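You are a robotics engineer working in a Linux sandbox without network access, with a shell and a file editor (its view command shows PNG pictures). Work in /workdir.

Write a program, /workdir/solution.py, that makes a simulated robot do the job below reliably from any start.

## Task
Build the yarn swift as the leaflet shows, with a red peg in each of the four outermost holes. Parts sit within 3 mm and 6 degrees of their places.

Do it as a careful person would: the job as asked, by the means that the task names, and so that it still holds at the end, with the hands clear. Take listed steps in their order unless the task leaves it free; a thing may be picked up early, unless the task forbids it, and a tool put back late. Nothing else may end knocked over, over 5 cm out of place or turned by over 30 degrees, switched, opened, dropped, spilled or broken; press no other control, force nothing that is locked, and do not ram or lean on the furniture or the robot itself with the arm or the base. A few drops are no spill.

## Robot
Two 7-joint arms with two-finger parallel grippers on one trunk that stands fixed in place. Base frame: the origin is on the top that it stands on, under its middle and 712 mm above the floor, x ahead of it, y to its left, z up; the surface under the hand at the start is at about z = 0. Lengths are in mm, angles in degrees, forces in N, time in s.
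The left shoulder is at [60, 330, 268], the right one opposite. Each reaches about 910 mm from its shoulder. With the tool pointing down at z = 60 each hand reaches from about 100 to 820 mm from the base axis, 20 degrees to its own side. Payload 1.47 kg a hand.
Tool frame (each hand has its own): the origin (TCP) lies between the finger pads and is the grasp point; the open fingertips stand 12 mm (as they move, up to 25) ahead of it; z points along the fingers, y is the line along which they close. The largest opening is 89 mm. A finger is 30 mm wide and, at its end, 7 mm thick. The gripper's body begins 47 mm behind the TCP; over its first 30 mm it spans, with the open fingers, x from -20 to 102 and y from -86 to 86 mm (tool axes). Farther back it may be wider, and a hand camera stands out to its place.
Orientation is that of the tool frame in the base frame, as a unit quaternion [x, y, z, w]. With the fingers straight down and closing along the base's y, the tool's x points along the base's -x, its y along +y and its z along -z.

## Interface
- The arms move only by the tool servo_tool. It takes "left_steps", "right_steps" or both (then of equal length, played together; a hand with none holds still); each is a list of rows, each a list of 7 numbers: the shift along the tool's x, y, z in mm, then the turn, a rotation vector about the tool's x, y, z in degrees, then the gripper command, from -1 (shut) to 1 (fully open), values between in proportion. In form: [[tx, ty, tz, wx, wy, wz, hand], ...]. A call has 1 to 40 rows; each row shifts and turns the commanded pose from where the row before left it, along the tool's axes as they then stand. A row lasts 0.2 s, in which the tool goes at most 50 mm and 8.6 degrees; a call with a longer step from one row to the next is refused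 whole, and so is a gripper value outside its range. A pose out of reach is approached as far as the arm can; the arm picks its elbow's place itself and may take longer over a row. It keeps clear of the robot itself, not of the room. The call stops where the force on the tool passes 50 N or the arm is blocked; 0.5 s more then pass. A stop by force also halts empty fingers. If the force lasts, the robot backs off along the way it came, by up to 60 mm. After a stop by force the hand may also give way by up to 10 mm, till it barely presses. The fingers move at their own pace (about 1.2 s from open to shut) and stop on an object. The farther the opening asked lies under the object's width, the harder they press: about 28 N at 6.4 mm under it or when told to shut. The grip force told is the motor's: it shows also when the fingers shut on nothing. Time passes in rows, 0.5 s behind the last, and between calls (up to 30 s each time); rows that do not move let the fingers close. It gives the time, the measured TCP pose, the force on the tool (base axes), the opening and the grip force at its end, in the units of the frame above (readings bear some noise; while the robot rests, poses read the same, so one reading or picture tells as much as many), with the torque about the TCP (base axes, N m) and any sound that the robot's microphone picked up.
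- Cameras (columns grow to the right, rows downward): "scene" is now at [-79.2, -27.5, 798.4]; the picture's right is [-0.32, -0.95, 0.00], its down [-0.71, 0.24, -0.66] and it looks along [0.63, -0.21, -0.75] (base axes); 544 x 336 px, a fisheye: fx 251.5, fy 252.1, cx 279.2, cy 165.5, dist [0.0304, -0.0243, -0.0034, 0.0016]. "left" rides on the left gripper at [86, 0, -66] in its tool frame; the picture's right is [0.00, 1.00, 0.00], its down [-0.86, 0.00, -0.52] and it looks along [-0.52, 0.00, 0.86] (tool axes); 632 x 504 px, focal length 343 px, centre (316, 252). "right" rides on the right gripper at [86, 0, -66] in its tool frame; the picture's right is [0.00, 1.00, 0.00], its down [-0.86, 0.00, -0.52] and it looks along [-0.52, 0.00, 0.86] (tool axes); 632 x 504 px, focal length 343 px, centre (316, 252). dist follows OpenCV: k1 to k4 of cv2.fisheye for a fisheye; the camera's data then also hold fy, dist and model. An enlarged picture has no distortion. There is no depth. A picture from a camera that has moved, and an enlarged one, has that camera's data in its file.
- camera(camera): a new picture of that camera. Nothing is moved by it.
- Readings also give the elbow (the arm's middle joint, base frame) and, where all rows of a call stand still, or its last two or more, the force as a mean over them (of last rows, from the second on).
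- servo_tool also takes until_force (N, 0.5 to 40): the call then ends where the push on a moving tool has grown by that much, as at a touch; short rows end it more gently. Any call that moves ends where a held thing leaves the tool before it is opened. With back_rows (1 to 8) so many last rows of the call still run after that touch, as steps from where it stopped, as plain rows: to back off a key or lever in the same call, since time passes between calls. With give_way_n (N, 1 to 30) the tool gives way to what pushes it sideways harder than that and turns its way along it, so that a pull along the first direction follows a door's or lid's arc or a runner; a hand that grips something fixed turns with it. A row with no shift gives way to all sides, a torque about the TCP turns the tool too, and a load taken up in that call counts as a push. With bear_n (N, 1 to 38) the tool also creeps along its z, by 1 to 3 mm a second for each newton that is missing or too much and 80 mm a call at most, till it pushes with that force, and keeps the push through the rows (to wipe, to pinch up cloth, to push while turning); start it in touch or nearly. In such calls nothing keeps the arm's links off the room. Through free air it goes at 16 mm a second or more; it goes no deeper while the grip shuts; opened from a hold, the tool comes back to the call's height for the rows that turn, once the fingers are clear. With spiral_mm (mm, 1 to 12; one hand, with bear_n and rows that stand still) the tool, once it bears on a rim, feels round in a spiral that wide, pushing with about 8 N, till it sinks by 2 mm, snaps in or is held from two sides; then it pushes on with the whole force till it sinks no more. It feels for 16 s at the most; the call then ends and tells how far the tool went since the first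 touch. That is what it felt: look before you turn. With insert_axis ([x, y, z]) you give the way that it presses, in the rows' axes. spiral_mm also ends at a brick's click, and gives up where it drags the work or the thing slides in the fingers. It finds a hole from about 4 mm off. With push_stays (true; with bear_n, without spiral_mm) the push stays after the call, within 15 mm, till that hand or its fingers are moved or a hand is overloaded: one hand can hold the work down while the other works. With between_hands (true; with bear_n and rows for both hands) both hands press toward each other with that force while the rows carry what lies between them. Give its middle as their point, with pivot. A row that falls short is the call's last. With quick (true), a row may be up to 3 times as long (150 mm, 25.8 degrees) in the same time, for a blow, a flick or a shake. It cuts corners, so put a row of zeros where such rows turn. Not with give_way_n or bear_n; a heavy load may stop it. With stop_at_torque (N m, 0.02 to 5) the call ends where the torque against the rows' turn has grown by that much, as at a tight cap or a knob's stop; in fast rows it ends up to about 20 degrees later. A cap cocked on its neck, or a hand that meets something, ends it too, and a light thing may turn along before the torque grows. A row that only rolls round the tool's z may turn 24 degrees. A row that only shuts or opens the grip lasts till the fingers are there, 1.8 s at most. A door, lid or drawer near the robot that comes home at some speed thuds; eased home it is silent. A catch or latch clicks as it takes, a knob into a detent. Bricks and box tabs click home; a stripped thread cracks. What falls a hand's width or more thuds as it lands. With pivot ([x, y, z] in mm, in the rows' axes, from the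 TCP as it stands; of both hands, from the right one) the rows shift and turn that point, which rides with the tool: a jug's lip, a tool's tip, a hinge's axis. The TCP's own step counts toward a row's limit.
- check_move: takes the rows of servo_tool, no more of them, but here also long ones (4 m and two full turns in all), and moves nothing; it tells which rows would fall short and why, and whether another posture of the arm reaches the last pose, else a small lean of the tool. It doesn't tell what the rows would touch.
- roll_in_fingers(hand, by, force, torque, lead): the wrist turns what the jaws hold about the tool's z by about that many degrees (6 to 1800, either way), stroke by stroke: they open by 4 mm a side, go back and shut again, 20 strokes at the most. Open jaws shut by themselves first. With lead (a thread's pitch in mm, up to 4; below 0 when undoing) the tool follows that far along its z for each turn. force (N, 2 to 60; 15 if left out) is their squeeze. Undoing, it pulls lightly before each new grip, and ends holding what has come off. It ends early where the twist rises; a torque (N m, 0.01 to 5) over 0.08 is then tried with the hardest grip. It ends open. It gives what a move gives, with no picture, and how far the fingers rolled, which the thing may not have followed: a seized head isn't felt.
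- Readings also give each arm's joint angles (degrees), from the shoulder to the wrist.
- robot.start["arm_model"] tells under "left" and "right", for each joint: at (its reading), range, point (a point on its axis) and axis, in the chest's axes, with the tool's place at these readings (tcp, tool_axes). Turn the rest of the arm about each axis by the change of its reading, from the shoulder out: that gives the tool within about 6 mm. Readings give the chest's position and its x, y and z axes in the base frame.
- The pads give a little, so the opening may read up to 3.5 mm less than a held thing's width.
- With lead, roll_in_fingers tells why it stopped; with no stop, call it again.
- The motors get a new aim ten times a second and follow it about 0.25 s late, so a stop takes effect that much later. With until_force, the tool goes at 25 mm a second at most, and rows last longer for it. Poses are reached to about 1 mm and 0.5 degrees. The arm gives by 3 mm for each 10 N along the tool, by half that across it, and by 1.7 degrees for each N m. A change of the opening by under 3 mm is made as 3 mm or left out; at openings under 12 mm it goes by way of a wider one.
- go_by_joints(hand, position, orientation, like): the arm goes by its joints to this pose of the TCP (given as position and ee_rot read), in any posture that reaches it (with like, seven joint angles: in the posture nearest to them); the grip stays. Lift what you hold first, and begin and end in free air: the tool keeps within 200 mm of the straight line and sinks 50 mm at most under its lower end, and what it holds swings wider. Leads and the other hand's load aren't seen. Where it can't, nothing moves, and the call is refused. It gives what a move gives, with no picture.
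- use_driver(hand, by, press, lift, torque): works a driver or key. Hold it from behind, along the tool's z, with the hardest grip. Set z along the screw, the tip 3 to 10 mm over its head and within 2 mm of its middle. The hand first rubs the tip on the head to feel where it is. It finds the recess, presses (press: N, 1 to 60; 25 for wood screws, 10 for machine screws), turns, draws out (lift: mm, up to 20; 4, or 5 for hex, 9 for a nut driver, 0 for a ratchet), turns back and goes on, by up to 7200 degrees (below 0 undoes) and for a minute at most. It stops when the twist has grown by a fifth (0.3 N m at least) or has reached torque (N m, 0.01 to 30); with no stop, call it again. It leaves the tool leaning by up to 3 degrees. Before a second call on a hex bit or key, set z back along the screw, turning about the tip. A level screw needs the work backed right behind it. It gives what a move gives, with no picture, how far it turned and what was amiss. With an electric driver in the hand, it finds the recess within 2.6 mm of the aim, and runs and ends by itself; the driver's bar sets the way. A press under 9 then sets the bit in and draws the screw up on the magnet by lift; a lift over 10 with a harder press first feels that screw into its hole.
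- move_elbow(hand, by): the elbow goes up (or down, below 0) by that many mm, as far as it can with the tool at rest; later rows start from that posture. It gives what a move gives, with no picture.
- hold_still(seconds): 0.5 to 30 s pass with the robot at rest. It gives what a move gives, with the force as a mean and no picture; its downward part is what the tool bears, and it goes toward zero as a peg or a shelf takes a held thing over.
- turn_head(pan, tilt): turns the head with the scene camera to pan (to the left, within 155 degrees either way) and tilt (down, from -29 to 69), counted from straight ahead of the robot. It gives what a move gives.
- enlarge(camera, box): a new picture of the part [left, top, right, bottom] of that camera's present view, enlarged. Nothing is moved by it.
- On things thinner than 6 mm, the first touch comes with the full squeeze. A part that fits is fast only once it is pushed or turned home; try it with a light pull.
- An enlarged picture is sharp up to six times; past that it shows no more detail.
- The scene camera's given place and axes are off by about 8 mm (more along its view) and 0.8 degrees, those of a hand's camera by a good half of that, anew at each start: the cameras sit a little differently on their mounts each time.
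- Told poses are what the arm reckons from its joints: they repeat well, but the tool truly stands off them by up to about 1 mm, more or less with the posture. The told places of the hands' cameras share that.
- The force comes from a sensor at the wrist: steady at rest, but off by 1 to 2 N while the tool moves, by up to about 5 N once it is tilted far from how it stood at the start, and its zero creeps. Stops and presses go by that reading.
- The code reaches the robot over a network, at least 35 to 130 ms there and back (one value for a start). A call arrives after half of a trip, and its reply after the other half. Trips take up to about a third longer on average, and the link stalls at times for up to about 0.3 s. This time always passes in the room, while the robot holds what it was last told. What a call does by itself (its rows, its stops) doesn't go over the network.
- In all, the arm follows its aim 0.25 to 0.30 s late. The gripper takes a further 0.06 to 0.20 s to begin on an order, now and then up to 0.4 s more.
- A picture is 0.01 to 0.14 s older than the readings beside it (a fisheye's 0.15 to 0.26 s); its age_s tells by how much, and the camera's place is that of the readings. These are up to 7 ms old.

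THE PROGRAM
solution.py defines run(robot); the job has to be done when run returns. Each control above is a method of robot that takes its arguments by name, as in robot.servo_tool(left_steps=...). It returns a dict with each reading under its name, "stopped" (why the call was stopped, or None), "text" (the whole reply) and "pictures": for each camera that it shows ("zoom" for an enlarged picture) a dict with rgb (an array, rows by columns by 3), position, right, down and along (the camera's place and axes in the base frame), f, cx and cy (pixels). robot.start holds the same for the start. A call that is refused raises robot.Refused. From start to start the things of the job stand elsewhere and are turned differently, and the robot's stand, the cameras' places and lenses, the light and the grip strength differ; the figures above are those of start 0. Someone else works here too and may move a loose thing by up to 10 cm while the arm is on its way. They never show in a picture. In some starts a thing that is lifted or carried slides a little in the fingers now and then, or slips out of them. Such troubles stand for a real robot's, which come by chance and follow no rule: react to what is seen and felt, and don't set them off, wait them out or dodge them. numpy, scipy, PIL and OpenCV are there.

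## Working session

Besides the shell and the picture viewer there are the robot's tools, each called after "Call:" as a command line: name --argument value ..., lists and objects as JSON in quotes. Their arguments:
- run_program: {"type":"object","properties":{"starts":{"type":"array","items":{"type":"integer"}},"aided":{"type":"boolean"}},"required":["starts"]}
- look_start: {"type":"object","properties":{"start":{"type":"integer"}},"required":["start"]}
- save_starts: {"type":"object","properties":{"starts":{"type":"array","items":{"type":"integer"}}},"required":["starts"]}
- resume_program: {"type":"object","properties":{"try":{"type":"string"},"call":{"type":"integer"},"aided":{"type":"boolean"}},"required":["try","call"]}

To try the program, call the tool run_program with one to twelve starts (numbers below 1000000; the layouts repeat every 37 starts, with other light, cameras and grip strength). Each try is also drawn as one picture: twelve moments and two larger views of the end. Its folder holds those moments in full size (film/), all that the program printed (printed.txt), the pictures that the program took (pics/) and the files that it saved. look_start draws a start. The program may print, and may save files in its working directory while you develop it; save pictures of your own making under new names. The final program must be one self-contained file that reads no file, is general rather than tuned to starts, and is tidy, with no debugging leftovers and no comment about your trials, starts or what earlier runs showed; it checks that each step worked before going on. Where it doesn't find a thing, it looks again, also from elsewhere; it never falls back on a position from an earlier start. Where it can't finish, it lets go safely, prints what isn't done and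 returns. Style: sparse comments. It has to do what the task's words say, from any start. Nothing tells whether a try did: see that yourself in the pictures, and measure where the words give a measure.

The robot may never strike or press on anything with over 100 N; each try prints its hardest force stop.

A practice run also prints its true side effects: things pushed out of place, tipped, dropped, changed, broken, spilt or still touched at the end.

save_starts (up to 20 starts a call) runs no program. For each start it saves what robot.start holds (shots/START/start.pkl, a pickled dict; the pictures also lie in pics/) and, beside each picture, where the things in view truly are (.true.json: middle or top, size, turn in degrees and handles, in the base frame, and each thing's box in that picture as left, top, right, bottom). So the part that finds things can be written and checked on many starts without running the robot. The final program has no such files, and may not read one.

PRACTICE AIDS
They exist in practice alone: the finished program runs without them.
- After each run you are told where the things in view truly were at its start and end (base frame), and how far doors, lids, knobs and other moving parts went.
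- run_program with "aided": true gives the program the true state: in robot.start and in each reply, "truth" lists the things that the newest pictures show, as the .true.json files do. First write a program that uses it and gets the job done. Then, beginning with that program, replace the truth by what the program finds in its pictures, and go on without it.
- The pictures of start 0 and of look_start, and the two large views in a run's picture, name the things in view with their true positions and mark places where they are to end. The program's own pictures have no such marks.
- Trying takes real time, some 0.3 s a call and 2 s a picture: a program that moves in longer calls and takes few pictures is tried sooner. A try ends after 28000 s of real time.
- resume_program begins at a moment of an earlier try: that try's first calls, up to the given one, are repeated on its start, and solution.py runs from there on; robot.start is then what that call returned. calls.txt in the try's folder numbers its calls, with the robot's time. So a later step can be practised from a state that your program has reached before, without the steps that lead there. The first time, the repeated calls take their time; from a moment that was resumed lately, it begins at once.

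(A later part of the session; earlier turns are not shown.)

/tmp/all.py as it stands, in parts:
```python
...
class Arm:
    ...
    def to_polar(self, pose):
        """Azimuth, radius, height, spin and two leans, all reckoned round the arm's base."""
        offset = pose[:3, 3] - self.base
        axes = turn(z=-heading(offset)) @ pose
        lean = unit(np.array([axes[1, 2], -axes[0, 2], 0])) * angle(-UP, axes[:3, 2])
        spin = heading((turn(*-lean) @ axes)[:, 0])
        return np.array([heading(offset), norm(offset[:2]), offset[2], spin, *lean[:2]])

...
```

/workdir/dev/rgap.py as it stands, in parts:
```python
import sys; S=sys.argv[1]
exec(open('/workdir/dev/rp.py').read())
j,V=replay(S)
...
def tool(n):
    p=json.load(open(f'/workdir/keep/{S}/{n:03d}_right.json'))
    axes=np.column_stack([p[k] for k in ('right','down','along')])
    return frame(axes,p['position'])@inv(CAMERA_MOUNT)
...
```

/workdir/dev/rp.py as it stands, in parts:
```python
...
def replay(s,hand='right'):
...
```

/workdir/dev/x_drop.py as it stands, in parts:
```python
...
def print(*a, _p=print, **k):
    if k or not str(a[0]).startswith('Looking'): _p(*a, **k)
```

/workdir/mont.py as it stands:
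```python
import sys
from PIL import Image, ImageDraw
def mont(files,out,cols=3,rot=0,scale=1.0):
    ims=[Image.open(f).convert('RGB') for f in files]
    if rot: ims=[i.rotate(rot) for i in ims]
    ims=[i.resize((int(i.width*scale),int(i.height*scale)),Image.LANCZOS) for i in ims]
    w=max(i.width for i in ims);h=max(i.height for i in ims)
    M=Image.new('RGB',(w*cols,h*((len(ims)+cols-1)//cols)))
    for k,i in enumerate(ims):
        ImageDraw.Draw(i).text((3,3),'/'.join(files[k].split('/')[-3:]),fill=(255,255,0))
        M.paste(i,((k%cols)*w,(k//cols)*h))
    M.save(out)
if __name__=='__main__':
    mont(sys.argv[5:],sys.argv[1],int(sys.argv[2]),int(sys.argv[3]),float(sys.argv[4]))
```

Call:
run_program --starts '[197,198,199,200,201,202,203,204,205,206,207,208]'

```text
start 197: the program ran to its end; ended at 571 s after 412 calls; force stops 0; side effects: none; picture: runs/104_start197/film.png
truly, at the start (base frame, mm): swift cross foot middle [365.0, 110.0, 18.0], turned -90.0 degrees; swift spindle middle [255.0, 150.0, 50.0], turned -90.0 degrees; swift collar middle [205.0, 167.0, 17.0], turned 67.0 degrees; plain swift arm middle [150.0, 45.0, 15.0], turned -90.0 degrees; teal swift arm middle [209.0, -173.0, 15.0], turned -91.0 degrees; swift peg middle [255.0, -380.0, 53.0], turned -90.0 degrees; swift peg middle [255.0, -465.0, 53.0], turned -90.0 degrees; swift peg middle [345.0, -380.0, 53.0], turned -90.0 degrees; swift peg middle [345.0, -465.0, 53.0], turned -90.0 degrees; twine roll middle [623.0, -133.0, 246.0], turned -90.0 degrees; twine roll middle [623.0, -133.0, 322.0], turned -90.0 degrees; felt pen middle [629.0, 87.0, 295.0], turned -165.0 degrees; felt pen middle [612.0, 105.0, 302.0], turned 50.0 degrees; yarn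 swift leaflet middle [510.0, -150.0, 133.0], turned -90.0 degrees; felt pen middle [612.0, 120.0, 302.0], turned -99.0 degrees; jute pouch middle [635.0, 107.0, 310.0], turned -90.0 degrees
truly, at the end (base frame, mm): swift cross foot middle [285.0, -150.0, 18.0], turned -180.0 degrees; swift spindle middle [285.0, -150.0, 54.0], turned -121.0 degrees; swift collar middle [285.0, -150.0, 41.0], turned 43.0 degrees; plain swift arm middle [285.0, -149.0, 61.0], turned 135.0 degrees; teal swift arm middle [285.0, -149.0, 61.0], turned -135.0 degrees; swift peg middle [402.0, -32.0, 101.0], turned -31.0 degrees; swift peg middle [169.0, -32.0, 101.0], turned 16.0 degrees; swift peg middle [169.0, -266.0, 101.0], turned -46.0 degrees; swift peg middle [402.0, -267.0, 101.0], turned -60.0 degrees; felt pen middle [613.0, 136.0, 298.0], turned -100.0 degrees; felt pen middle [612.0, 120.0, 302.0], turned -99.0 degrees; felt pen middle [612.0, 105.0, 302.0], turned 50.0 degrees; felt pen middle [612.0, 76.0, 298.0], turned 56.0 degrees; jute pouch middle [635.0, 107.0, 310.0], turned -90.0 degrees; sealed crayon case middle [625.0, 336.0, 422.0], turned -90.0 degrees; paper towel roll middle [590.0, 633.0, 302.0], turned 90.0 degrees
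Looking again: the collar isn't where it was seen
The yarn swift is built.

start 198: the program ran to its end; ended at 563 s after 380 calls; force stops 0; side effects: none; picture: runs/104_start198/film.png
truly, at the start (base frame, mm): swift cross foot middle [320.0, -83.0, 18.0], turned 93.0 degrees; swift spindle middle [255.0, -50.0, 50.0], turned -90.0 degrees; swift collar middle [386.0, -19.0, 17.0], turned -132.0 degrees; plain swift arm middle [150.0, -155.0, 15.0], turned -90.0 degrees; teal swift arm middle [150.0, -545.0, 15.0], turned -90.0 degrees; swift peg middle [255.0, -580.0, 53.0], turned -90.0 degrees; swift peg middle [255.0, -665.0, 53.0], turned -90.0 degrees; swift peg middle [345.0, -580.0, 53.0], turned -90.0 degrees; swift peg middle [345.0, -665.0, 53.0], turned -90.0 degrees; felt pen middle [612.0, -124.0, 298.0], turned 56.0 degrees; jute pouch middle [635.0, -93.0, 310.0], turned -90.0 degrees; sealed crayon case middle [625.0, 136.0, 422.0], turned -90.0 degrees; twine roll middle [623.0, -333.0, 322.0], turned -90.0 degrees; twine roll middle [623.0, -333.0, 246.0], turned -90.0 degrees; yarn swift leaflet middle [510.0, -350.0, 133.0], turned -90.0 degrees; twine roll middle [623.0, -397.0, 322.0], turned -90.0 degrees
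truly, at the end (base frame, mm): swift cross foot middle [285.0, -349.0, 18.0], turned 0.0 degrees; swift spindle middle [286.0, -349.0, 54.0], turned -150.0 degrees; swift collar middle [286.0, -349.0, 41.0], turned 165.0 degrees; plain swift arm middle [287.0, -349.0, 61.0], turned 135.0 degrees; teal swift arm middle [287.0, -348.0, 61.0], turned 45.0 degrees; swift peg middle [403.0, -231.0, 99.0], turned -14.0 degrees; swift peg middle [404.0, -464.0, 101.0], turned -44.0 degrees; swift peg middle [170.0, -465.0, 102.0], turned -105.0 degrees; swift peg middle [170.0, -233.0, 101.0], turned 0.0 degrees; coloured pencil middle [610.0, -701.0, 308.0], turned -133.0 degrees; coloured pencil middle [610.0, -721.0, 308.0], turned -146.0 degrees; coloured pencil middle [617.0, -671.0, 307.0], turned 117.0 degrees; coloured pencil middle [616.0, -728.0, 307.0], turned -155.0 degrees; paper towel roll middle [590.0, 433.0, 302.0], turned 90.0 degrees; coloured pencil middle [623.0, -714.0, 305.0], turned 143.0 degrees; jute pouch middle [635.0, -692.0, 310.0], turned -90.0 degrees
truly, parts that move: left socket flap turns from 0 (shut) to 95 (open) degrees: -0 at the start, -0 to -0 on the way, -0 at the end
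Looking again: stopped in row 5 (right hand): the held thing left the tool; the commanded pose is now the measured one
The yarn swift is built.

start 199: the program ran to its end; ended at 493 s after 361 calls; force stops 0; side effects: none; picture: runs/104_start199/film.png
truly, at the start (base frame, mm): swift cross foot middle [340.0, 3.0, 18.0], turned -101.0 degrees; swift spindle middle [255.0, 50.0, 50.0], turned -90.0 degrees; swift collar middle [117.0, -246.0, 15.0], turned -169.0 degrees; plain swift arm middle [148.0, 30.0, 15.0], turned -104.0 degrees; teal swift arm middle [173.0, -544.0, 15.0], turned 92.0 degrees; swift peg middle [255.0, -480.0, 53.0], turned -90.0 degrees; swift peg middle [255.0, -565.0, 53.0], turned -90.0 degrees; swift peg middle [345.0, -565.0, 53.0], turned -90.0 degrees; felt pen middle [613.0, 36.0, 298.0], turned -100.0 degrees; jute pouch middle [635.0, 7.0, 310.0], turned -90.0 degrees; felt pen middle [623.0, 43.0, 298.0], turned 55.0 degrees; twine roll middle [624.0, -233.0, 246.0], turned -90.0 degrees; twine roll middle [624.0, -233.0, 322.0], turned -90.0 degrees; yarn swift leaflet middle [510.0, -250.0, 133.0], turned -90.0 degrees; twine roll middle [624.0, -297.0, 246.0], turned -90.0 degrees; big clear tub middle [624.0, -297.0, 296.0], turned -90.0 degrees
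truly, at the end (base frame, mm): swift cross foot middle [285.0, -250.0, 18.0], turned -180.0 degrees; swift spindle middle [285.0, -249.0, 54.0], turned -135.0 degrees; swift collar middle [285.0, -250.0, 41.0], turned 136.0 degrees; plain swift arm middle [285.0, -249.0, 61.0], turned 135.0 degrees; teal swift arm middle [285.0, -249.0, 61.0], turned -135.0 degrees; swift peg middle [402.0, -132.0, 101.0], turned -15.0 degrees; swift peg middle [168.0, -132.0, 101.0], turned 15.0 degrees; swift peg middle [401.0, -365.0, 101.0], turned -61.0 degrees; felt pen middle [612.0, 5.0, 302.0], turned 50.0 degrees; felt pen middle [612.0, -24.0, 298.0], turned 56.0 degrees; paper towel roll middle [590.0, 533.0, 302.0], turned 90.0 degrees; jute pouch middle [635.0, 7.0, 310.0], turned -90.0 degrees; sealed crayon case middle [625.0, 237.0, 422.0], turned -90.0 degrees; twine roll middle [624.0, -233.0, 322.0], turned -90.0 degrees; twine roll middle [624.0, -233.0, 246.0], turned -90.0 degrees; left socket flap middle [579.0, 500.0, 4.0], turned to -0.0 degrees (shut 0.0, open 95.0)
truly, parts that move: left socket flap turns from 0 (shut) to 95 (open) degrees: -0 at the start, -0 to -0 on the way, -0 at the end
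The yarn swift is built.

start 200: the program ran to its end; ended at 506 s after 349 calls; force stops 0; side effects: none; picture: runs/104_start200/film.png
truly, at the start (base frame, mm): swift cross foot middle [352.0, 47.0, 18.0], turned 76.0 degrees; swift spindle middle [255.0, 50.0, 50.0], turned -90.0 degrees; swift collar middle [367.0, -150.0, 17.0], turned -52.0 degrees; plain swift arm middle [152.0, -13.0, 15.0], turned -102.0 degrees; teal swift arm middle [150.0, -445.0, 15.0], turned -90.0 degrees; swift peg middle [255.0, -480.0, 53.0], turned -90.0 degrees; swift peg middle [255.0, -565.0, 53.0], turned -90.0 degrees; swift peg middle [345.0, -480.0, 53.0], turned -90.0 degrees; swift peg middle [345.0, -565.0, 53.0], turned -90.0 degrees; felt pen middle [613.0, 36.0, 298.0], turned -100.0 degrees; felt pen middle [623.0, 43.0, 298.0], turned 55.0 degrees; jute pouch middle [635.0, 7.0, 310.0], turned -90.0 degrees; twine roll middle [624.0, -233.0, 322.0], turned -90.0 degrees; twine roll middle [624.0, -233.0, 246.0], turned -90.0 degrees; yarn swift leaflet middle [510.0, -250.0, 133.0], turned -90.0 degrees; twine roll middle [624.0, -297.0, 322.0], turned -90.0 degrees
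truly, at the end (base frame, mm): swift cross foot middle [285.0, -250.0, 18.0], turned 0.0 degrees; swift spindle middle [285.0, -250.0, 54.0], turned -135.0 degrees; swift collar middle [284.0, -250.0, 41.0], turned -91.0 degrees; plain swift arm middle [284.0, -250.0, 61.0], turned 135.0 degrees; teal swift arm middle [284.0, -250.0, 61.0], turned 44.0 degrees; swift peg middle [402.0, -135.0, 101.0], turned -15.0 degrees; swift peg middle [168.0, -133.0, 101.0], turned 15.0 degrees; swift peg middle [166.0, -365.0, 101.0], turned -75.0 degrees; swift peg middle [401.0, -367.0, 101.0], turned -61.0 degrees; felt pen middle [612.0, 20.0, 302.0], turned -99.0 degrees; felt pen middle [612.0, 5.0, 302.0], turned 50.0 degrees; felt pen middle [612.0, -24.0, 298.0], turned 56.0 degrees; felt pen middle [629.0, -13.0, 295.0], turned -165.0 degrees; jute pouch middle [635.0, 7.0, 310.0], turned -90.0 degrees; paper towel roll middle [590.0, 533.0, 302.0], turned 90.0 degrees; sealed crayon case middle [625.0, 237.0, 422.0], turned -90.0 degrees
truly, parts that move: left socket flap turns from 0 (shut) to 95 (open) degrees: -0 at the start, -0 to -0 on the way, -0 at the end
The yarn swift is built.

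start 201: the program ran to its end; ended at 510 s after 368 calls; force stops 0; side effects: none; picture: runs/104_start201/film.png
truly, at the start (base frame, mm): swift cross foot middle [363.0, -15.0, 18.0], turned -91.0 degrees; swift collar middle [305.0, -134.0, 17.0], turned 75.0 degrees; plain swift arm middle [163.0, -112.0, 15.0], turned -89.0 degrees; teal swift arm middle [114.0, -642.0, 14.0], turned 99.0 degrees; swift peg middle [255.0, -580.0, 53.0], turned -90.0 degrees; swift peg middle [255.0, -665.0, 53.0], turned -90.0 degrees; swift peg middle [345.0, -580.0, 53.0], turned -90.0 degrees; swift peg middle [345.0, -665.0, 53.0], turned -90.0 degrees; jute pouch middle [635.0, -93.0, 310.0], turned -90.0 degrees; sealed crayon case middle [625.0, 137.0, 422.0], turned -90.0 degrees; twine roll middle [624.0, -333.0, 322.0], turned -90.0 degrees; twine roll middle [624.0, -333.0, 246.0], turned -90.0 degrees; twine roll middle [624.0, -397.0, 322.0], turned -90.0 degrees; big clear tub middle [624.0, -397.0, 296.0], turned -90.0 degrees; yarn swift leaflet middle [510.0, -350.0, 133.0], turned -90.0 degrees; big tub lid middle [624.0, -397.0, 394.0], turned -90.0 degrees
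truly, at the end (base frame, mm): swift cross foot middle [285.0, -350.0, 18.0], turned 180.0 degrees; swift spindle middle [285.0, -350.0, 54.0], turned -150.0 degrees; swift collar middle [285.0, -350.0, 41.0], turned 45.0 degrees; plain swift arm middle [286.0, -350.0, 61.0], turned 135.0 degrees; teal swift arm middle [286.0, -350.0, 61.0], turned -135.0 degrees; swift peg middle [403.0, -234.0, 101.0], turned -15.0 degrees; swift peg middle [403.0, -466.0, 101.0], turned -44.0 degrees; swift peg middle [169.0, -466.0, 101.0], turned -106.0 degrees; swift peg middle [169.0, -233.0, 101.0], turned 0.0 degrees; coloured pencil middle [610.0, -701.0, 308.0], turned -133.0 degrees; coloured pencil middle [617.0, -670.0, 307.0], turned 117.0 degrees; coloured pencil middle [616.0, -728.0, 307.0], turned -155.0 degrees; paper towel roll middle [590.0, 433.0, 302.0], turned 90.0 degrees; jute pouch middle [635.0, -692.0, 310.0], turned -90.0 degrees; coloured pencil middle [654.0, -683.0, 310.0], turned -10.0 degrees; felt pen middle [612.0, -882.0, 305.0], turned -52.0 degrees
truly, parts that move: left socket flap turns from 0 (shut) to 95 (open) degrees: -0 at the start, -0 to -0 on the way, -0 at the end
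Looking again: the plain arm lies the other way up
The yarn swift is built.

start 202: the program ran to its end; ended at 521 s after 374 calls; force stops 0; side effects: none; picture: runs/104_start202/film.png
truly, at the start (base frame, mm): swift cross foot middle [365.0, 10.0, 18.0], turned -90.0 degrees; swift collar middle [300.0, 22.0, 17.0], turned 100.0 degrees; plain swift arm middle [130.0, -16.0, 15.0], turned 103.0 degrees; teal swift arm middle [150.0, -445.0, 15.0], turned -90.0 degrees; swift peg middle [255.0, -480.0, 53.0], turned -90.0 degrees; swift peg middle [255.0, -565.0, 53.0], turned -90.0 degrees; swift peg middle [345.0, -565.0, 53.0], turned -90.0 degrees; jute pouch middle [635.0, 7.0, 310.0], turned -90.0 degrees; twine roll middle [623.0, -233.0, 322.0], turned -90.0 degrees; twine roll middle [623.0, -233.0, 246.0], turned -90.0 degrees; sealed crayon case middle [625.0, 236.0, 422.0], turned -90.0 degrees; twine roll middle [623.0, -297.0, 322.0], turned -90.0 degrees; big clear tub middle [623.0, -297.0, 296.0], turned -90.0 degrees; big tub lid middle [623.0, -297.0, 394.0], turned -90.0 degrees; twine roll middle [623.0, -297.0, 246.0], turned -90.0 degrees; yarn swift leaflet middle [510.0, -250.0, 133.0], turned -90.0 degrees
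truly, at the end (base frame, mm): swift cross foot middle [285.0, -250.0, 18.0], turned -180.0 degrees; swift spindle middle [285.0, -250.0, 54.0], turned -136.0 degrees; swift collar middle [285.0, -250.0, 41.0], turned 45.0 degrees; plain swift arm middle [285.0, -250.0, 61.0], turned -45.0 degrees; teal swift arm middle [285.0, -250.0, 61.0], turned 45.0 degrees; swift peg middle [402.0, -133.0, 101.0], turned -15.0 degrees; swift peg middle [168.0, -133.0, 101.0], turned 15.0 degrees; swift peg middle [402.0, -367.0, 101.0], turned -60.0 degrees; felt pen middle [612.0, 5.0, 302.0], turned 50.0 degrees; felt pen middle [612.0, -24.0, 298.0], turned 56.0 degrees; jute pouch middle [635.0, 7.0, 310.0], turned -90.0 degrees; paper towel roll middle [590.0, 533.0, 302.0], turned 90.0 degrees; sealed crayon case middle [625.0, 236.0, 422.0], turned -90.0 degrees; twine roll middle [623.0, -233.0, 246.0], turned -90.0 degrees; left socket flap middle [579.0, 500.0, 4.0], turned to -0.0 degrees (shut 0.0, open 95.0); yarn swift leaflet middle [510.0, -250.0, 133.0], turned -90.0 degrees
truly, parts that move: left socket flap turns from 0 (shut) to 95 (open) degrees: -0 at the start, -0 to -0 on the way, -0 at the end
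The yarn swift is built.

start 203: the program ran to its end; ended at 2100 s after 1626 calls; force stops 0; side effects: none; picture: runs/104_start203/film.png
truly, at the start (base frame, mm): swift cross foot middle [384.0, -6.0, 18.0], turned -176.0 degrees; swift collar middle [293.0, -135.0, 17.0], turned -178.0 degrees; plain swift arm middle [166.0, -62.0, 15.0], turned 88.0 degrees; teal swift arm middle [204.0, -573.0, 15.0], turned 90.0 degrees; swift peg middle [255.0, -530.0, 53.0], turned -90.0 degrees; swift peg middle [255.0, -615.0, 53.0], turned -90.0 degrees; swift peg middle [345.0, -530.0, 53.0], turned -90.0 degrees; swift peg middle [345.0, -615.0, 53.0], turned -90.0 degrees; jute pouch middle [635.0, -43.0, 310.0], turned -90.0 degrees; twine roll middle [624.0, -283.0, 322.0], turned -90.0 degrees; twine roll middle [624.0, -283.0, 246.0], turned -90.0 degrees; yarn swift leaflet middle [510.0, -300.0, 133.0], turned -90.0 degrees; twine roll middle [624.0, -347.0, 322.0], turned -90.0 degrees; big clear tub middle [624.0, -347.0, 296.0], turned -90.0 degrees; sealed crayon case middle [625.0, 187.0, 422.0], turned -90.0 degrees; big tub lid middle [624.0, -347.0, 394.0], turned -90.0 degrees
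truly, at the end (base frame, mm): swift cross foot middle [285.0, -299.0, 18.0], turned -180.0 degrees; swift spindle middle [286.0, -299.0, 54.0], turned -129.0 degrees; swift collar middle [285.0, -299.0, 41.0], turned 129.0 degrees; plain swift arm middle [286.0, -299.0, 61.0], turned -45.0 degrees; teal swift arm middle [286.0, -299.0, 61.0], turned -135.0 degrees; swift peg middle [403.0, -184.0, 101.0], turned -110.0 degrees; swift peg middle [414.0, -292.0, 10.0], turned 180.0 degrees; swift peg middle [169.0, -415.0, 101.0], turned -87.0 degrees; paper towel roll middle [590.0, 483.0, 302.0], turned 90.0 degrees; jute pouch middle [635.0, -43.0, 310.0], turned -90.0 degrees; sealed crayon case middle [625.0, 187.0, 422.0], turned -90.0 degrees; left socket flap middle [578.0, 450.0, 4.0], turned to -0.0 degrees (shut 0.0, open 95.0); swift bottom foot middle [285.0, -300.0, 18.0], turned -90.0 degrees; swift project board middle [265.0, -300.0, 14.0], turned -90.0 degrees; yarn swift leaflet middle [520.0, -301.0, 133.0], turned -90.0 degrees; twine roll middle [624.0, -283.0, 246.0], turned -90.0 degrees
truly, parts that move: left socket flap turns from 0 (shut) to 95 (open) degrees: -0 at the start, -0 to -0 on the way, -0 at the end
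Looking again: the swift isn't as it was seen
Taking the arms off again to get at a peg
Taking the arms off again to get at a peg
Not done: peg, peg.

start 204: the program ran to its end; ended at 498 s after 365 calls; force stops 0; side effects: none; picture: runs/104_start204/film.png
truly, at the start (base frame, mm): swift cross foot middle [308.0, 40.0, 17.0], turned -18.0 degrees; swift collar middle [218.0, -171.0, 17.0], turned -52.0 degrees; plain swift arm middle [150.0, -155.0, 15.0], turned -90.0 degrees; teal swift arm middle [159.0, -614.0, 15.0], turned -103.0 degrees; swift peg middle [255.0, -580.0, 53.0], turned -90.0 degrees; swift peg middle [255.0, -665.0, 53.0], turned -90.0 degrees; swift peg middle [345.0, -580.0, 53.0], turned -90.0 degrees; swift peg middle [345.0, -665.0, 53.0], turned -90.0 degrees; felt pen middle [612.0, -80.0, 302.0], turned -99.0 degrees; felt pen middle [612.0, -95.0, 302.0], turned 50.0 degrees; felt pen middle [612.0, -124.0, 298.0], turned 56.0 degrees; jute pouch middle [635.0, -93.0, 310.0], turned -90.0 degrees; felt pen middle [629.0, -113.0, 295.0], turned -165.0 degrees; sealed crayon case middle [625.0, 136.0, 422.0], turned -90.0 degrees; twine roll middle [623.0, -333.0, 322.0], turned -90.0 degrees; twine roll middle [623.0, -333.0, 246.0], turned -90.0 degrees
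truly, at the end (base frame, mm): swift cross foot middle [285.0, -350.0, 18.0], turned 0.0 degrees; swift spindle middle [284.0, -350.0, 54.0], turned -145.0 degrees; swift collar middle [285.0, -350.0, 41.0], turned -106.0 degrees; plain swift arm middle [284.0, -350.0, 61.0], turned 134.0 degrees; teal swift arm middle [284.0, -350.0, 61.0], turned 44.0 degrees; swift peg middle [402.0, -235.0, 103.0], turned -15.0 degrees; swift peg middle [400.0, -468.0, 101.0], turned -46.0 degrees; swift peg middle [166.0, -466.0, 99.0], turned -106.0 degrees; swift peg middle [169.0, -232.0, 101.0], turned -1.0 degrees; coloured pencil middle [610.0, -701.0, 308.0], turned -133.0 degrees; coloured pencil middle [610.0, -721.0, 308.0], turned -146.0 degrees; coloured pencil middle [617.0, -671.0, 307.0], turned 117.0 degrees; coloured pencil middle [616.0, -728.0, 307.0], turned -155.0 degrees; paper towel roll middle [590.0, 433.0, 302.0], turned 90.0 degrees; jute pouch middle [635.0, -692.0, 310.0], turned -90.0 degrees; coloured pencil middle [654.0, -683.0, 310.0], turned -10.0 degrees
truly, parts that move: left socket flap turns from 0 (shut) to 95 (open) degrees: -0 at the start, -0 to -0 on the way, -0 at the end
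The yarn swift is built.

start 205: the program ran to its end; ended at 510 s after 387 calls; force stops 0; side effects: none; picture: runs/104_start205/film.png
truly, at the start (base frame, mm): swift cross foot middle [347.0, -87.0, 18.0], turned 91.0 degrees; swift collar middle [349.0, -284.0, 17.0], turned 47.0 degrees; plain swift arm middle [150.0, -105.0, 15.0], turned -90.0 degrees; teal swift arm middle [171.0, -554.0, 15.0], turned -77.0 degrees; swift peg middle [255.0, -530.0, 53.0], turned -90.0 degrees; swift peg middle [255.0, -615.0, 53.0], turned -90.0 degrees; swift peg middle [345.0, -530.0, 53.0], turned -90.0 degrees; swift peg middle [345.0, -615.0, 53.0], turned -90.0 degrees; jute pouch middle [635.0, -43.0, 310.0], turned -90.0 degrees; sealed crayon case middle [625.0, 186.0, 422.0], turned -90.0 degrees; twine roll middle [623.0, -283.0, 322.0], turned -90.0 degrees; twine roll middle [623.0, -283.0, 246.0], turned -90.0 degrees; twine roll middle [623.0, -347.0, 322.0], turned -90.0 degrees; big tub lid middle [623.0, -347.0, 394.0], turned -90.0 degrees; big clear tub middle [623.0, -347.0, 296.0], turned -90.0 degrees; twine roll middle [623.0, -347.0, 246.0], turned -90.0 degrees
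truly, at the end (base frame, mm): swift cross foot middle [285.0, -300.0, 18.0], turned 0.0 degrees; swift spindle middle [285.0, -300.0, 54.0], turned -135.0 degrees; swift collar middle [284.0, -300.0, 41.0], turned 47.0 degrees; plain swift arm middle [285.0, -300.0, 61.0], turned 135.0 degrees; teal swift arm middle [284.0, -300.0, 61.0], turned 45.0 degrees; swift peg middle [401.0, -183.0, 101.0], turned -15.0 degrees; swift peg middle [401.0, -417.0, 101.0], turned -44.0 degrees; swift peg middle [168.0, -417.0, 101.0], turned -90.0 degrees; swift peg middle [169.0, -183.0, 101.0], turned 15.0 degrees; coloured pencil middle [610.0, -651.0, 308.0], turned -133.0 degrees; coloured pencil middle [617.0, -621.0, 307.0], turned 117.0 degrees; coloured pencil middle [616.0, -678.0, 307.0], turned -155.0 degrees; paper towel roll middle [590.0, 483.0, 302.0], turned 90.0 degrees; jute pouch middle [635.0, -642.0, 310.0], turned -90.0 degrees; coloured pencil middle [654.0, -633.0, 310.0], turned -10.0 degrees; felt pen middle [628.0, -825.0, 299.0], turned -117.0 degrees
truly, parts that move: left socket flap turns from 0 (shut) to 95 (open) degrees: -0 at the start, -0 to -0 on the way, -0 at the end
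The yarn swift is built.

start 206: the program ran to its end; ended at 495 s after 359 calls; force stops 0; side effects: none; picture: runs/104_start206/film.png
truly, at the start (base frame, mm): swift cross foot middle [418.0, 156.0, 17.0], turned -156.0 degrees; swift spindle middle [255.0, 150.0, 50.0], turned -90.0 degrees; swift collar middle [269.0, 87.0, 17.0], turned -105.0 degrees; plain swift arm middle [158.0, -55.0, 15.0], turned -100.0 degrees; teal swift arm middle [163.0, -511.0, 15.0], turned 90.0 degrees; swift peg middle [255.0, -380.0, 53.0], turned -90.0 degrees; swift peg middle [255.0, -465.0, 53.0], turned -90.0 degrees; swift peg middle [345.0, -380.0, 53.0], turned -90.0 degrees; swift peg middle [345.0, -465.0, 53.0], turned -90.0 degrees; twine roll middle [623.0, -133.0, 246.0], turned -90.0 degrees; felt pen middle [612.0, 76.0, 298.0], turned 56.0 degrees; twine roll middle [623.0, -133.0, 322.0], turned -90.0 degrees; yarn swift leaflet middle [510.0, -150.0, 133.0], turned -90.0 degrees; felt pen middle [629.0, 87.0, 295.0], turned -165.0 degrees; felt pen middle [612.0, 105.0, 302.0], turned 50.0 degrees; felt pen middle [625.0, 101.0, 298.0], turned -103.0 degrees
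truly, at the end (base frame, mm): swift cross foot middle [284.0, -151.0, 18.0], turned 180.0 degrees; swift spindle middle [285.0, -150.0, 54.0], turned -120.0 degrees; swift collar middle [285.0, -151.0, 41.0], turned -135.0 degrees; plain swift arm middle [285.0, -151.0, 61.0], turned 134.0 degrees; teal swift arm middle [285.0, -151.0, 61.0], turned -136.0 degrees; swift peg middle [403.0, -35.0, 101.0], turned -31.0 degrees; swift peg middle [170.0, -33.0, 101.0], turned 15.0 degrees; swift peg middle [167.0, -266.0, 101.0], turned -46.0 degrees; swift peg middle [400.0, -268.0, 101.0], turned -61.0 degrees; felt pen middle [613.0, 136.0, 298.0], turned -100.0 degrees; felt pen middle [612.0, 120.0, 302.0], turned -99.0 degrees; felt pen middle [612.0, 105.0, 302.0], turned 50.0 degrees; felt pen middle [612.0, 76.0, 298.0], turned 56.0 degrees; felt pen middle [629.0, 87.0, 295.0], turned -165.0 degrees; jute pouch middle [635.0, 107.0, 310.0], turned -90.0 degrees; sealed crayon case middle [625.0, 336.0, 422.0], turned -90.0 degrees
The yarn swift is built.

start 207: the program ran to its end; ended at 508 s after 379 calls; force stops 0; side effects: none; picture: runs/104_start207/film.png
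truly, at the start (base frame, mm): swift cross foot middle [353.0, 107.0, 18.0], turned -178.0 degrees; swift spindle middle [255.0, 50.0, 50.0], turned -90.0 degrees; swift collar middle [186.0, -147.0, 17.0], turned -118.0 degrees; plain swift arm middle [77.0, -63.0, 12.0], turned -102.0 degrees; teal swift arm middle [162.0, -492.0, 15.0], turned -91.0 degrees; swift peg middle [255.0, -480.0, 53.0], turned -90.0 degrees; swift peg middle [255.0, -565.0, 53.0], turned -90.0 degrees; swift peg middle [345.0, -565.0, 53.0], turned -90.0 degrees; felt pen middle [612.0, 20.0, 302.0], turned -99.0 degrees; felt pen middle [613.0, 36.0, 298.0], turned -100.0 degrees; jute pouch middle [635.0, 7.0, 310.0], turned -90.0 degrees; felt pen middle [623.0, 43.0, 298.0], turned 55.0 degrees; twine roll middle [624.0, -233.0, 246.0], turned -90.0 degrees; twine roll middle [624.0, -233.0, 322.0], turned -90.0 degrees; yarn swift leaflet middle [510.0, -250.0, 133.0], turned -90.0 degrees; big clear tub middle [624.0, -297.0, 296.0], turned -90.0 degrees
truly, at the end (base frame, mm): swift cross foot middle [285.0, -250.0, 18.0], turned -180.0 degrees; swift spindle middle [284.0, -250.0, 54.0], turned -135.0 degrees; swift collar middle [284.0, -250.0, 41.0], turned -137.0 degrees; plain swift arm middle [283.0, -250.0, 61.0], turned 135.0 degrees; teal swift arm middle [283.0, -250.0, 61.0], turned -135.0 degrees; swift peg middle [401.0, -135.0, 101.0], turned -15.0 degrees; swift peg middle [167.0, -133.0, 101.0], turned 15.0 degrees; swift peg middle [400.0, -366.0, 101.0], turned -61.0 degrees; felt pen middle [612.0, -24.0, 298.0], turned 56.0 degrees; felt pen middle [629.0, -13.0, 295.0], turned -165.0 degrees; jute pouch middle [635.0, 7.0, 310.0], turned -90.0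 degrees; paper towel roll middle [590.0, 533.0, 302.0], turned 90.0 degrees; sealed crayon case middle [625.0, 237.0, 422.0], turned -90.0 degrees; twine roll middle [624.0, -233.0, 246.0], turned -90.0 degrees; left socket flap middle [579.0, 500.0, 4.0], turned to -0.0 degrees (shut 0.0, open 95.0); yarn swift leaflet middle [510.0, -250.0, 133.0], turned -90.0 degrees
truly, parts that move: left socket flap turns from 0 (shut) to 95 (open) degrees: -0 at the start, -0 to -0 on the way, -0 at the end
The yarn swift is built.

start 208: the program ran to its end; ended at 478 s after 345 calls; force stops 0; side effects: none; picture: runs/104_start208/film.png
truly, at the start (base frame, mm): swift cross foot middle [369.0, -6.0, 18.0], turned 114.0 degrees; swift spindle middle [255.0, -50.0, 50.0], turned -90.0 degrees; swift collar middle [293.0, -170.0, 17.0], turned -19.0 degrees; plain swift arm middle [150.0, -155.0, 15.0], turned -90.0 degrees; teal swift arm middle [141.0, -616.0, 15.0], turned -96.0 degrees; swift peg middle [255.0, -580.0, 53.0], turned -90.0 degrees; swift peg middle [255.0, -665.0, 53.0], turned -90.0 degrees; swift peg middle [345.0, -580.0, 53.0], turned -90.0 degrees; swift peg middle [345.0, -665.0, 53.0], turned -90.0 degrees; felt pen middle [612.0, -95.0, 302.0], turned 50.0 degrees; felt pen middle [625.0, -99.0, 298.0], turned -103.0 degrees; felt pen middle [612.0, -124.0, 298.0], turned 56.0 degrees; felt pen middle [629.0, -113.0, 295.0], turned -165.0 degrees; jute pouch middle [635.0, -93.0, 310.0], turned -90.0 degrees; sealed crayon case middle [625.0, 136.0, 422.0], turned -90.0 degrees; twine roll middle [623.0, -333.0, 322.0], turned -90.0 degrees
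truly, at the end (base frame, mm): swift cross foot middle [285.0, -350.0, 18.0], turned 0.0 degrees; swift spindle middle [285.0, -350.0, 54.0], turned -150.0 degrees; swift collar middle [284.0, -351.0, 41.0], turned -44.0 degrees; plain swift arm middle [285.0, -351.0, 61.0], turned 135.0 degrees; teal swift arm middle [285.0, -351.0, 61.0], turned 45.0 degrees; swift peg middle [402.0, -235.0, 101.0], turned -15.0 degrees; swift peg middle [401.0, -467.0, 101.0], turned -45.0 degrees; swift peg middle [168.0, -234.0, 101.0], turned 0.0 degrees; coloured pencil middle [610.0, -701.0, 308.0], turned -133.0 degrees; coloured pencil middle [617.0, -671.0, 307.0], turned 117.0 degrees; coloured pencil middle [616.0, -728.0, 307.0], turned -155.0 degrees; paper towel roll middle [590.0, 433.0, 302.0], turned 90.0 degrees; jute pouch middle [635.0, -692.0, 310.0], turned -90.0 degrees; coloured pencil middle [654.0, -683.0, 310.0], turned -10.0 degrees; felt pen middle [611.0, -882.0, 305.0], turned -52.0 degrees; felt pen middle [628.0, -875.0, 299.0], turned -117.0 degrees
truly, parts that move: left socket flap turns from 0 (shut) to 95 (open) degrees: -0 at the start, -0 to -0 on the way, -0 at the end
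The yarn swift is built.
```

```bash
cd /workdir; for s in 198 199 202 203 204 207 208; do mkdir -p keep/104_$s; cp -r runs/104_start$s/* keep/104_$s/; done; F=""; for s in 199 202 207 208; do F="$F $(ls keep/104_$s/pics/*_right.png | sort -t/ -k4 -n | tail -3 | head -2 | tr '\n' ' ')"; done; python mont.py /tmp/m4.png 4 0 0.6 $F
```

```text
(no output)
```

View /tmp/m4.png

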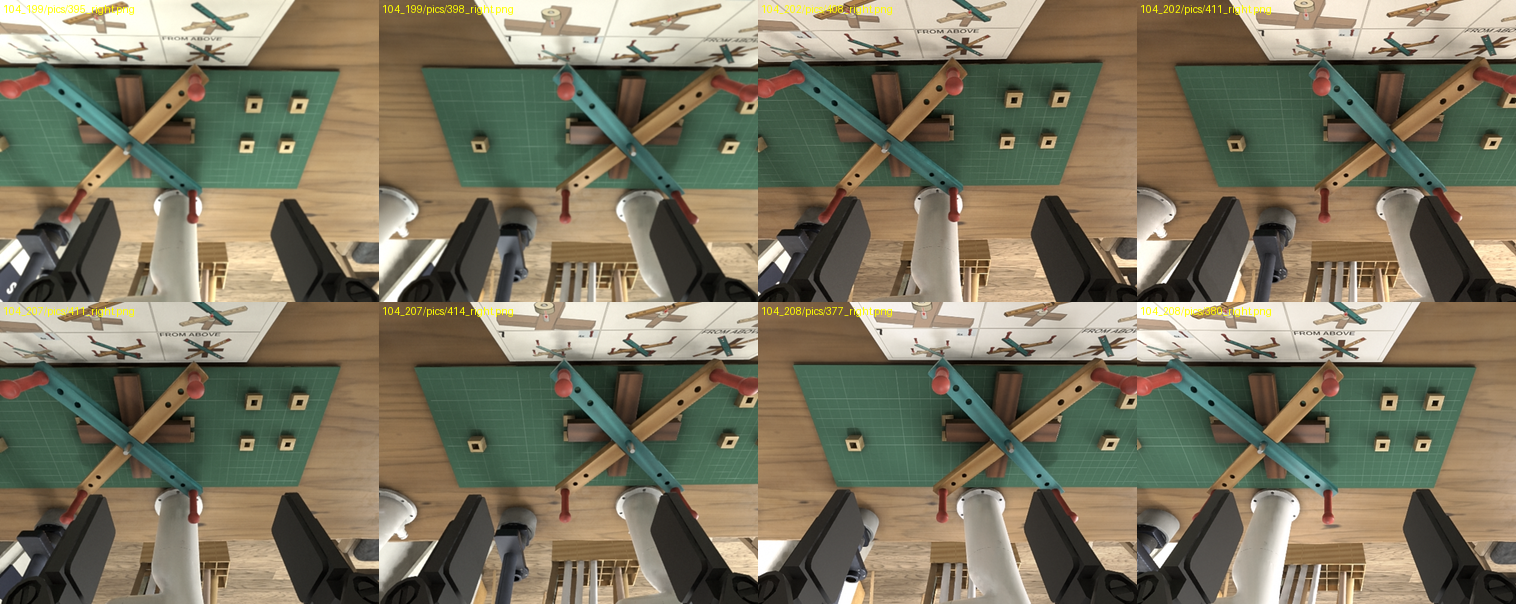

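View /workdir/keep/104_203/film.png

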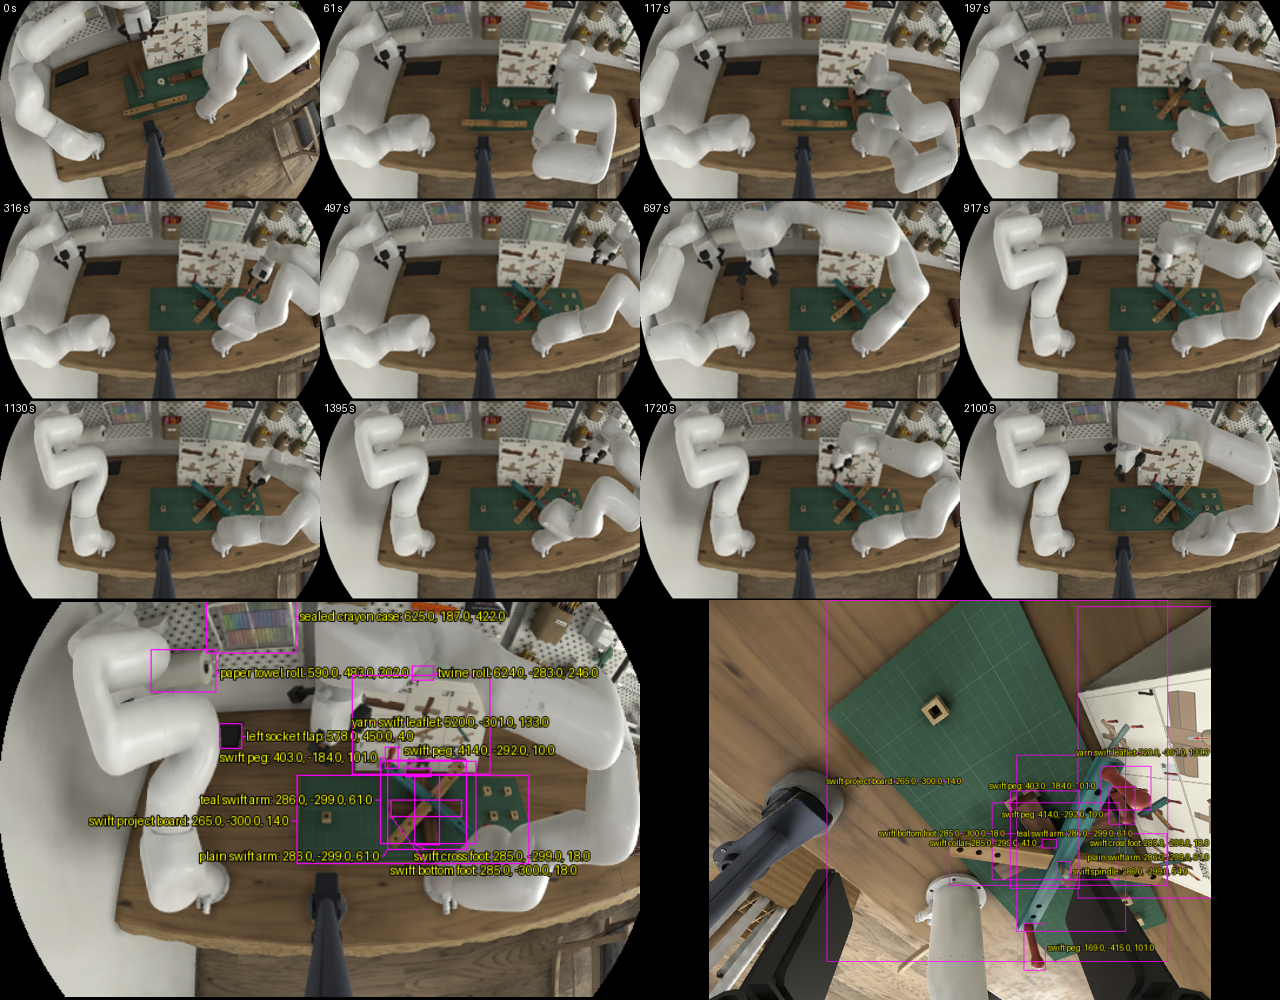

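```bash
cd /workdir && awk '$2>405 && $2<500' keep/104_203/calls.txt | awk '{printf "%s:%s:%s ", $1,$2,substr($4,1,5)}'; echo; ls keep/104_203/pics | grep png | sort -n | awk -F_ '$1>290 && $1<400' | tr '\n' ' '
```

```text
287:405.1:servo 288:406.3:servo 289:406.4:camer 290:406.6:enlar 291:408.2:servo 292:410.2:servo 293:410.3:camer 294:410.4:enlar 295:412.0:move_ 296:412.8:check 297:413.8:servo 298:413.9:check 299:416.5:servo 300:416.6:camer 301:416.7:enlar 302:419.6:servo 303:419.8:camer 304:419.9:enlar 305:422.8:servo 306:424.4:servo 307:426.5:servo 308:426.6:camer 309:426.7:enlar 310:427.1:check 311:434.5:servo 312:434.6:camer 313:434.7:enlar 314:437.9:servo 315:438.0:camer 316:438.1:enlar 317:440.5:servo 318:440.6:camer 319:440.7:enlar 320:443.1:servo 321:443.2:camer 322:443.3:enlar 323:452.4:servo 324:459.7:servo 325:459.8:camer 326:459.9:enlar 327:461.8:servo 328:461.9:camer 329:462.1:enlar 330:464.8:servo 331:466.1:servo 332:466.1:camer 333:466.3:enlar 334:468.0:servo 335:469.8:servo 336:469.9:camer 337:470.0:enlar 338:471.9:move_ 339:473.4:servo 340:474.3:move_ 341:475.9:servo 342:476.0:check 343:479.6:servo 344:479.7:camer 345:479.9:check 346:482.7:servo 347:482.8:camer 348:482.9:check 349:485.5:servo 350:485.6:camer 351:485.8:check 352:488.6:servo 353:488.7:camer 354:496.8:check 355:498.8:servo 356:498.9:check 
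296_right.png 297_zoom.png 299_right.png 300_zoom.png 305_right.png 306_zoom.png 309_right.png 310_zoom.png 312_right.png 313_zoom.png 315_right.png 316_zoom.png 320_right.png 321_zoom.png 324_right.png 325_zoom.png 328_right.png 329_zoom.png 336_right.png 337_zoom.png 339_right.png 340_zoom.png 344_right.png 345_zoom.png 348_right.png 349_zoom.png 351_right.png 352_zoom.png 355_right.png 356_zoom.png 358_right.png 359_zoom.png 362_right.png 363_zoom.png 365_right.png 366_zoom.png 370_right.png 371_zoom.png 374_right.png 375_zoom.png 382_right.png 385_right.png 388_right.png 391_right.png 397_right.png 398_zoom.png 
```

```bash
cd /workdir && P=keep/104_203/pics; python mont.py /tmp/m203.png 3 0 0.75 $P/358_right.png $P/359_zoom.png $P/362_right.png $P/363_zoom.png $P/365_right.png $P/370_right.png $P/374_right.png $P/385_right.png $P/388_right.png
```

```text
(no output)
```

View /tmp/m203.png

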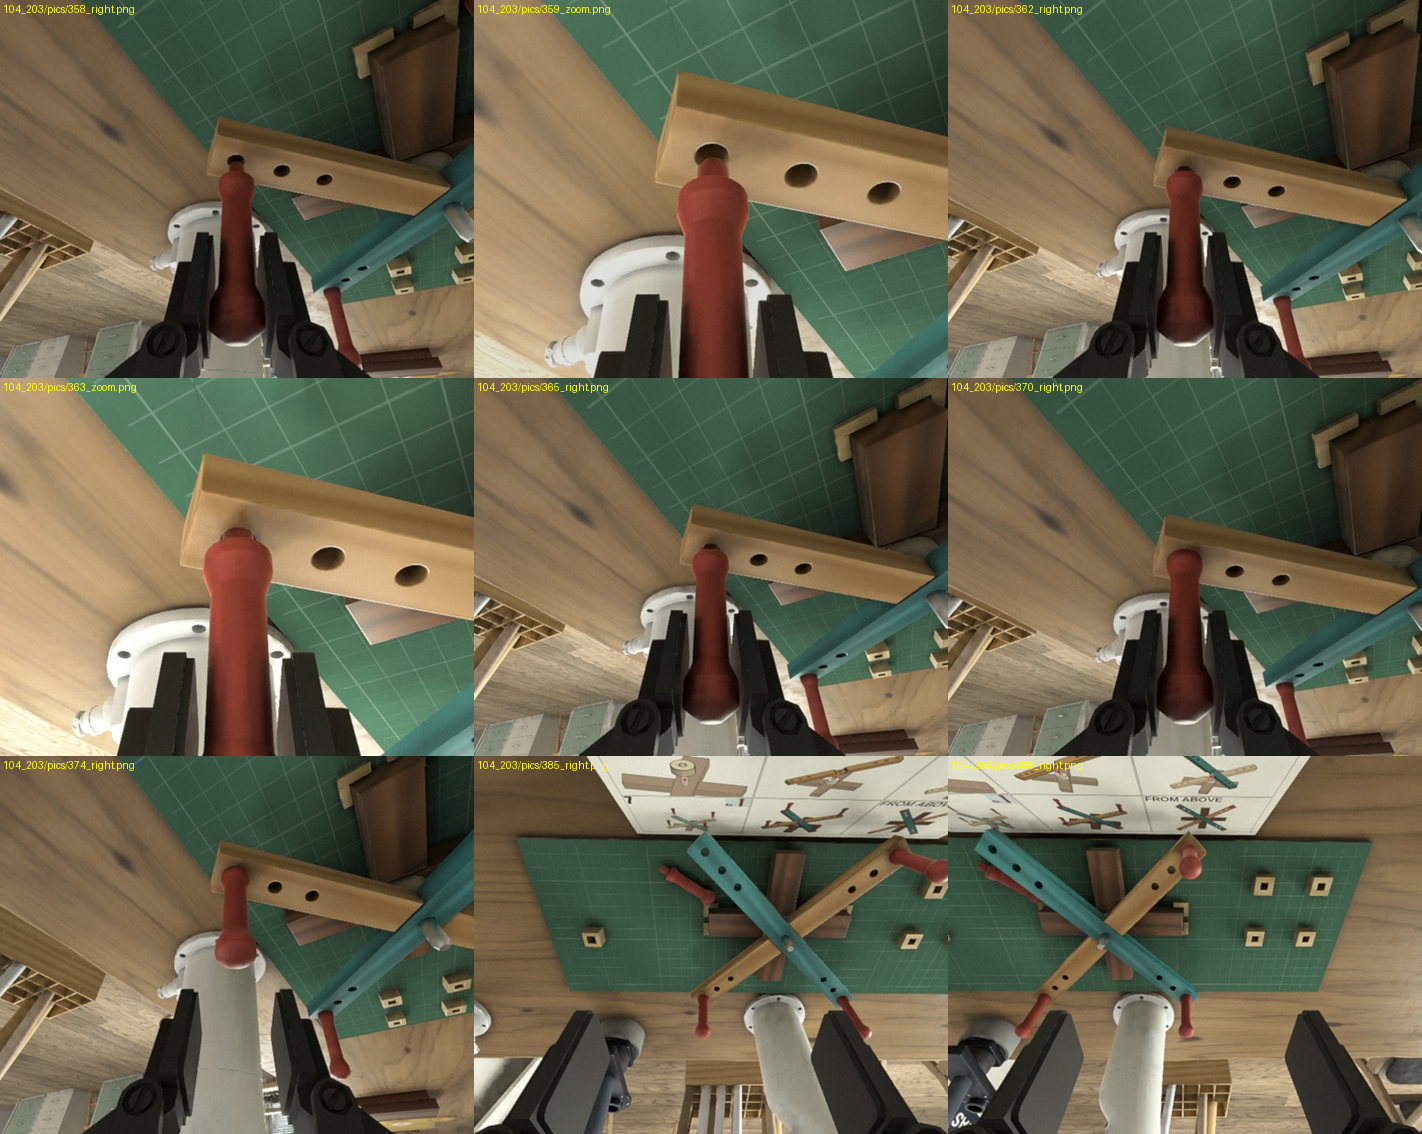

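```bash
cd /workdir && cat > /tmp/r203.py <<'EOF'
exec(open('/workdir/dev/rp.py').read())
def note(*a): pass
j,V=replay('104_203')
N=sorted(int(os.path.basename(f).split('_')[0]) for f in glob.glob('/workdir/keep/104_203/pics/*_right.json'))
for n in N:
    if 150<n<360:
        v=V(n); print(n,v.tool[:3,3].round(1),j.arm.to_polar(v.tool)[3:].round())
EOF
timeout 500 python /tmp/r203.py
```

```text
152 [168.1 -21.   73.1] [17.  0. -0.]
157 [167.3 -21.2  63.4] [17. -0. -0.]
162 [ 313.2 -326.   156.1] [-46.  -1.   0.]
165 [ 314.1 -325.8  130.2] [-46.  -0.   0.]
168 [ 313.2 -325.8  130.9] [-46.  -1.   0.]
172 [ 314.  -326.2   80.5] [-46.  -0.   0.]
175 [ 313.1 -325.9   80.6] [-46.  -0.   0.]
179 [ 312.8 -325.6  140.3] [-46.  -0.   0.]
187 [ 206.4 -656.   111.5] [-24.  -1.   1.]
190 [ 205.6 -657.4   73.5] [-24.  -1.   0.]
195 [ 203.9 -657.3   63.3] [-23.  -0.   0.]
200 [ 344.2 -238.1  156.8] [27.  0. -0.]
203 [ 344.1 -239.   129.7] [27. -0. -0.]
206 [ 344.4 -237.4  129.9] [27. -0. -0.]
209 [ 344.9 -238.3   79.7] [27. -0. -0.]
214 [ 344.6 -238.4  138.8] [27. -0. -1.]
221 [ 254.9 -529.3  166.3] [ 1. -0.  1.]
225 [ 255.5 -530.2  125.8] [1. 0. 0.]
230 [ 254.8 -529.8  131.4] [ 1.  0. -0.]
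235 [ 401.4 -181.4  178.2] [ 6. -0. -0.]
238 [ 402.8 -180.4  155.8] [ 6. -0. -1.]
243 [ 403.3 -180.6  144.5] [ 6. -0. -1.]
248 [ 403.2 -180.7  133.2] [ 6. -0. -1.]
252 [ 403.  -180.8  193.4] [ 6. -0. -1.]
260 [ 344.9 -529.1  165.5] [ 5. -1. 15.]
263 [ 345.7 -530.   126.6] [ 5. -2. 15.]
268 [ 345.3 -530.   131.3] [ 5. -1. 15.]
272 [ 169.5 -413.1  178.7] [ 7. -2. 15.]
276 [ 168.9 -414.4  154.2] [ 7. -2. 15.]
280 [ 169.5 -413.7  143.5] [ 6. -2. 15.]
285 [ 169.  -414.   135.2] [ 7. -2. 15.]
289 [ 168.5 -414.1  194.6] [ 7. -2. 15.]
296 [ 257.1 -614.6  165.9] [-19.  -0.   1.]
299 [ 255.  -614.7  126.1] [-20.   0.   0.]
305 [ 254.6 -614.9  131.6] [-19.   0.   0.]
309 [ 402.5 -417.4  181.7] [-16.   0.   0.]
312 [ 402.4 -415.4  153.8] [-16.  -0.   0.]
315 [ 402.1 -416.6  153.1] [-16.  -0.   0.]
320 [ 402.2 -416.6  143.5] [-16.  -0.   0.]
324 [ 402.1 -416.7  134.8] [-16.  -0.   0.]
328 [ 401.2 -416.6  194.6] [-16.  -0.   0.]
336 [ 345.4 -614.3  165.4] [ 0.  0. 15.]
339 [ 345.4 -615.6  126.6] [-0.  0. 15.]
344 [ 345.1 -614.6  130.7] [ 0. -0. 15.]
348 [ 170.6 -180.6  180.3] [ 6. -1. 16.]
351 [ 170.2 -179.9  153.1] [ 6. -2. 15.]
355 [ 169.4 -180.   153. ] [ 6. -2. 16.]
358 [ 170.2 -179.1  153.3] [ 6. -2. 16.]
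```

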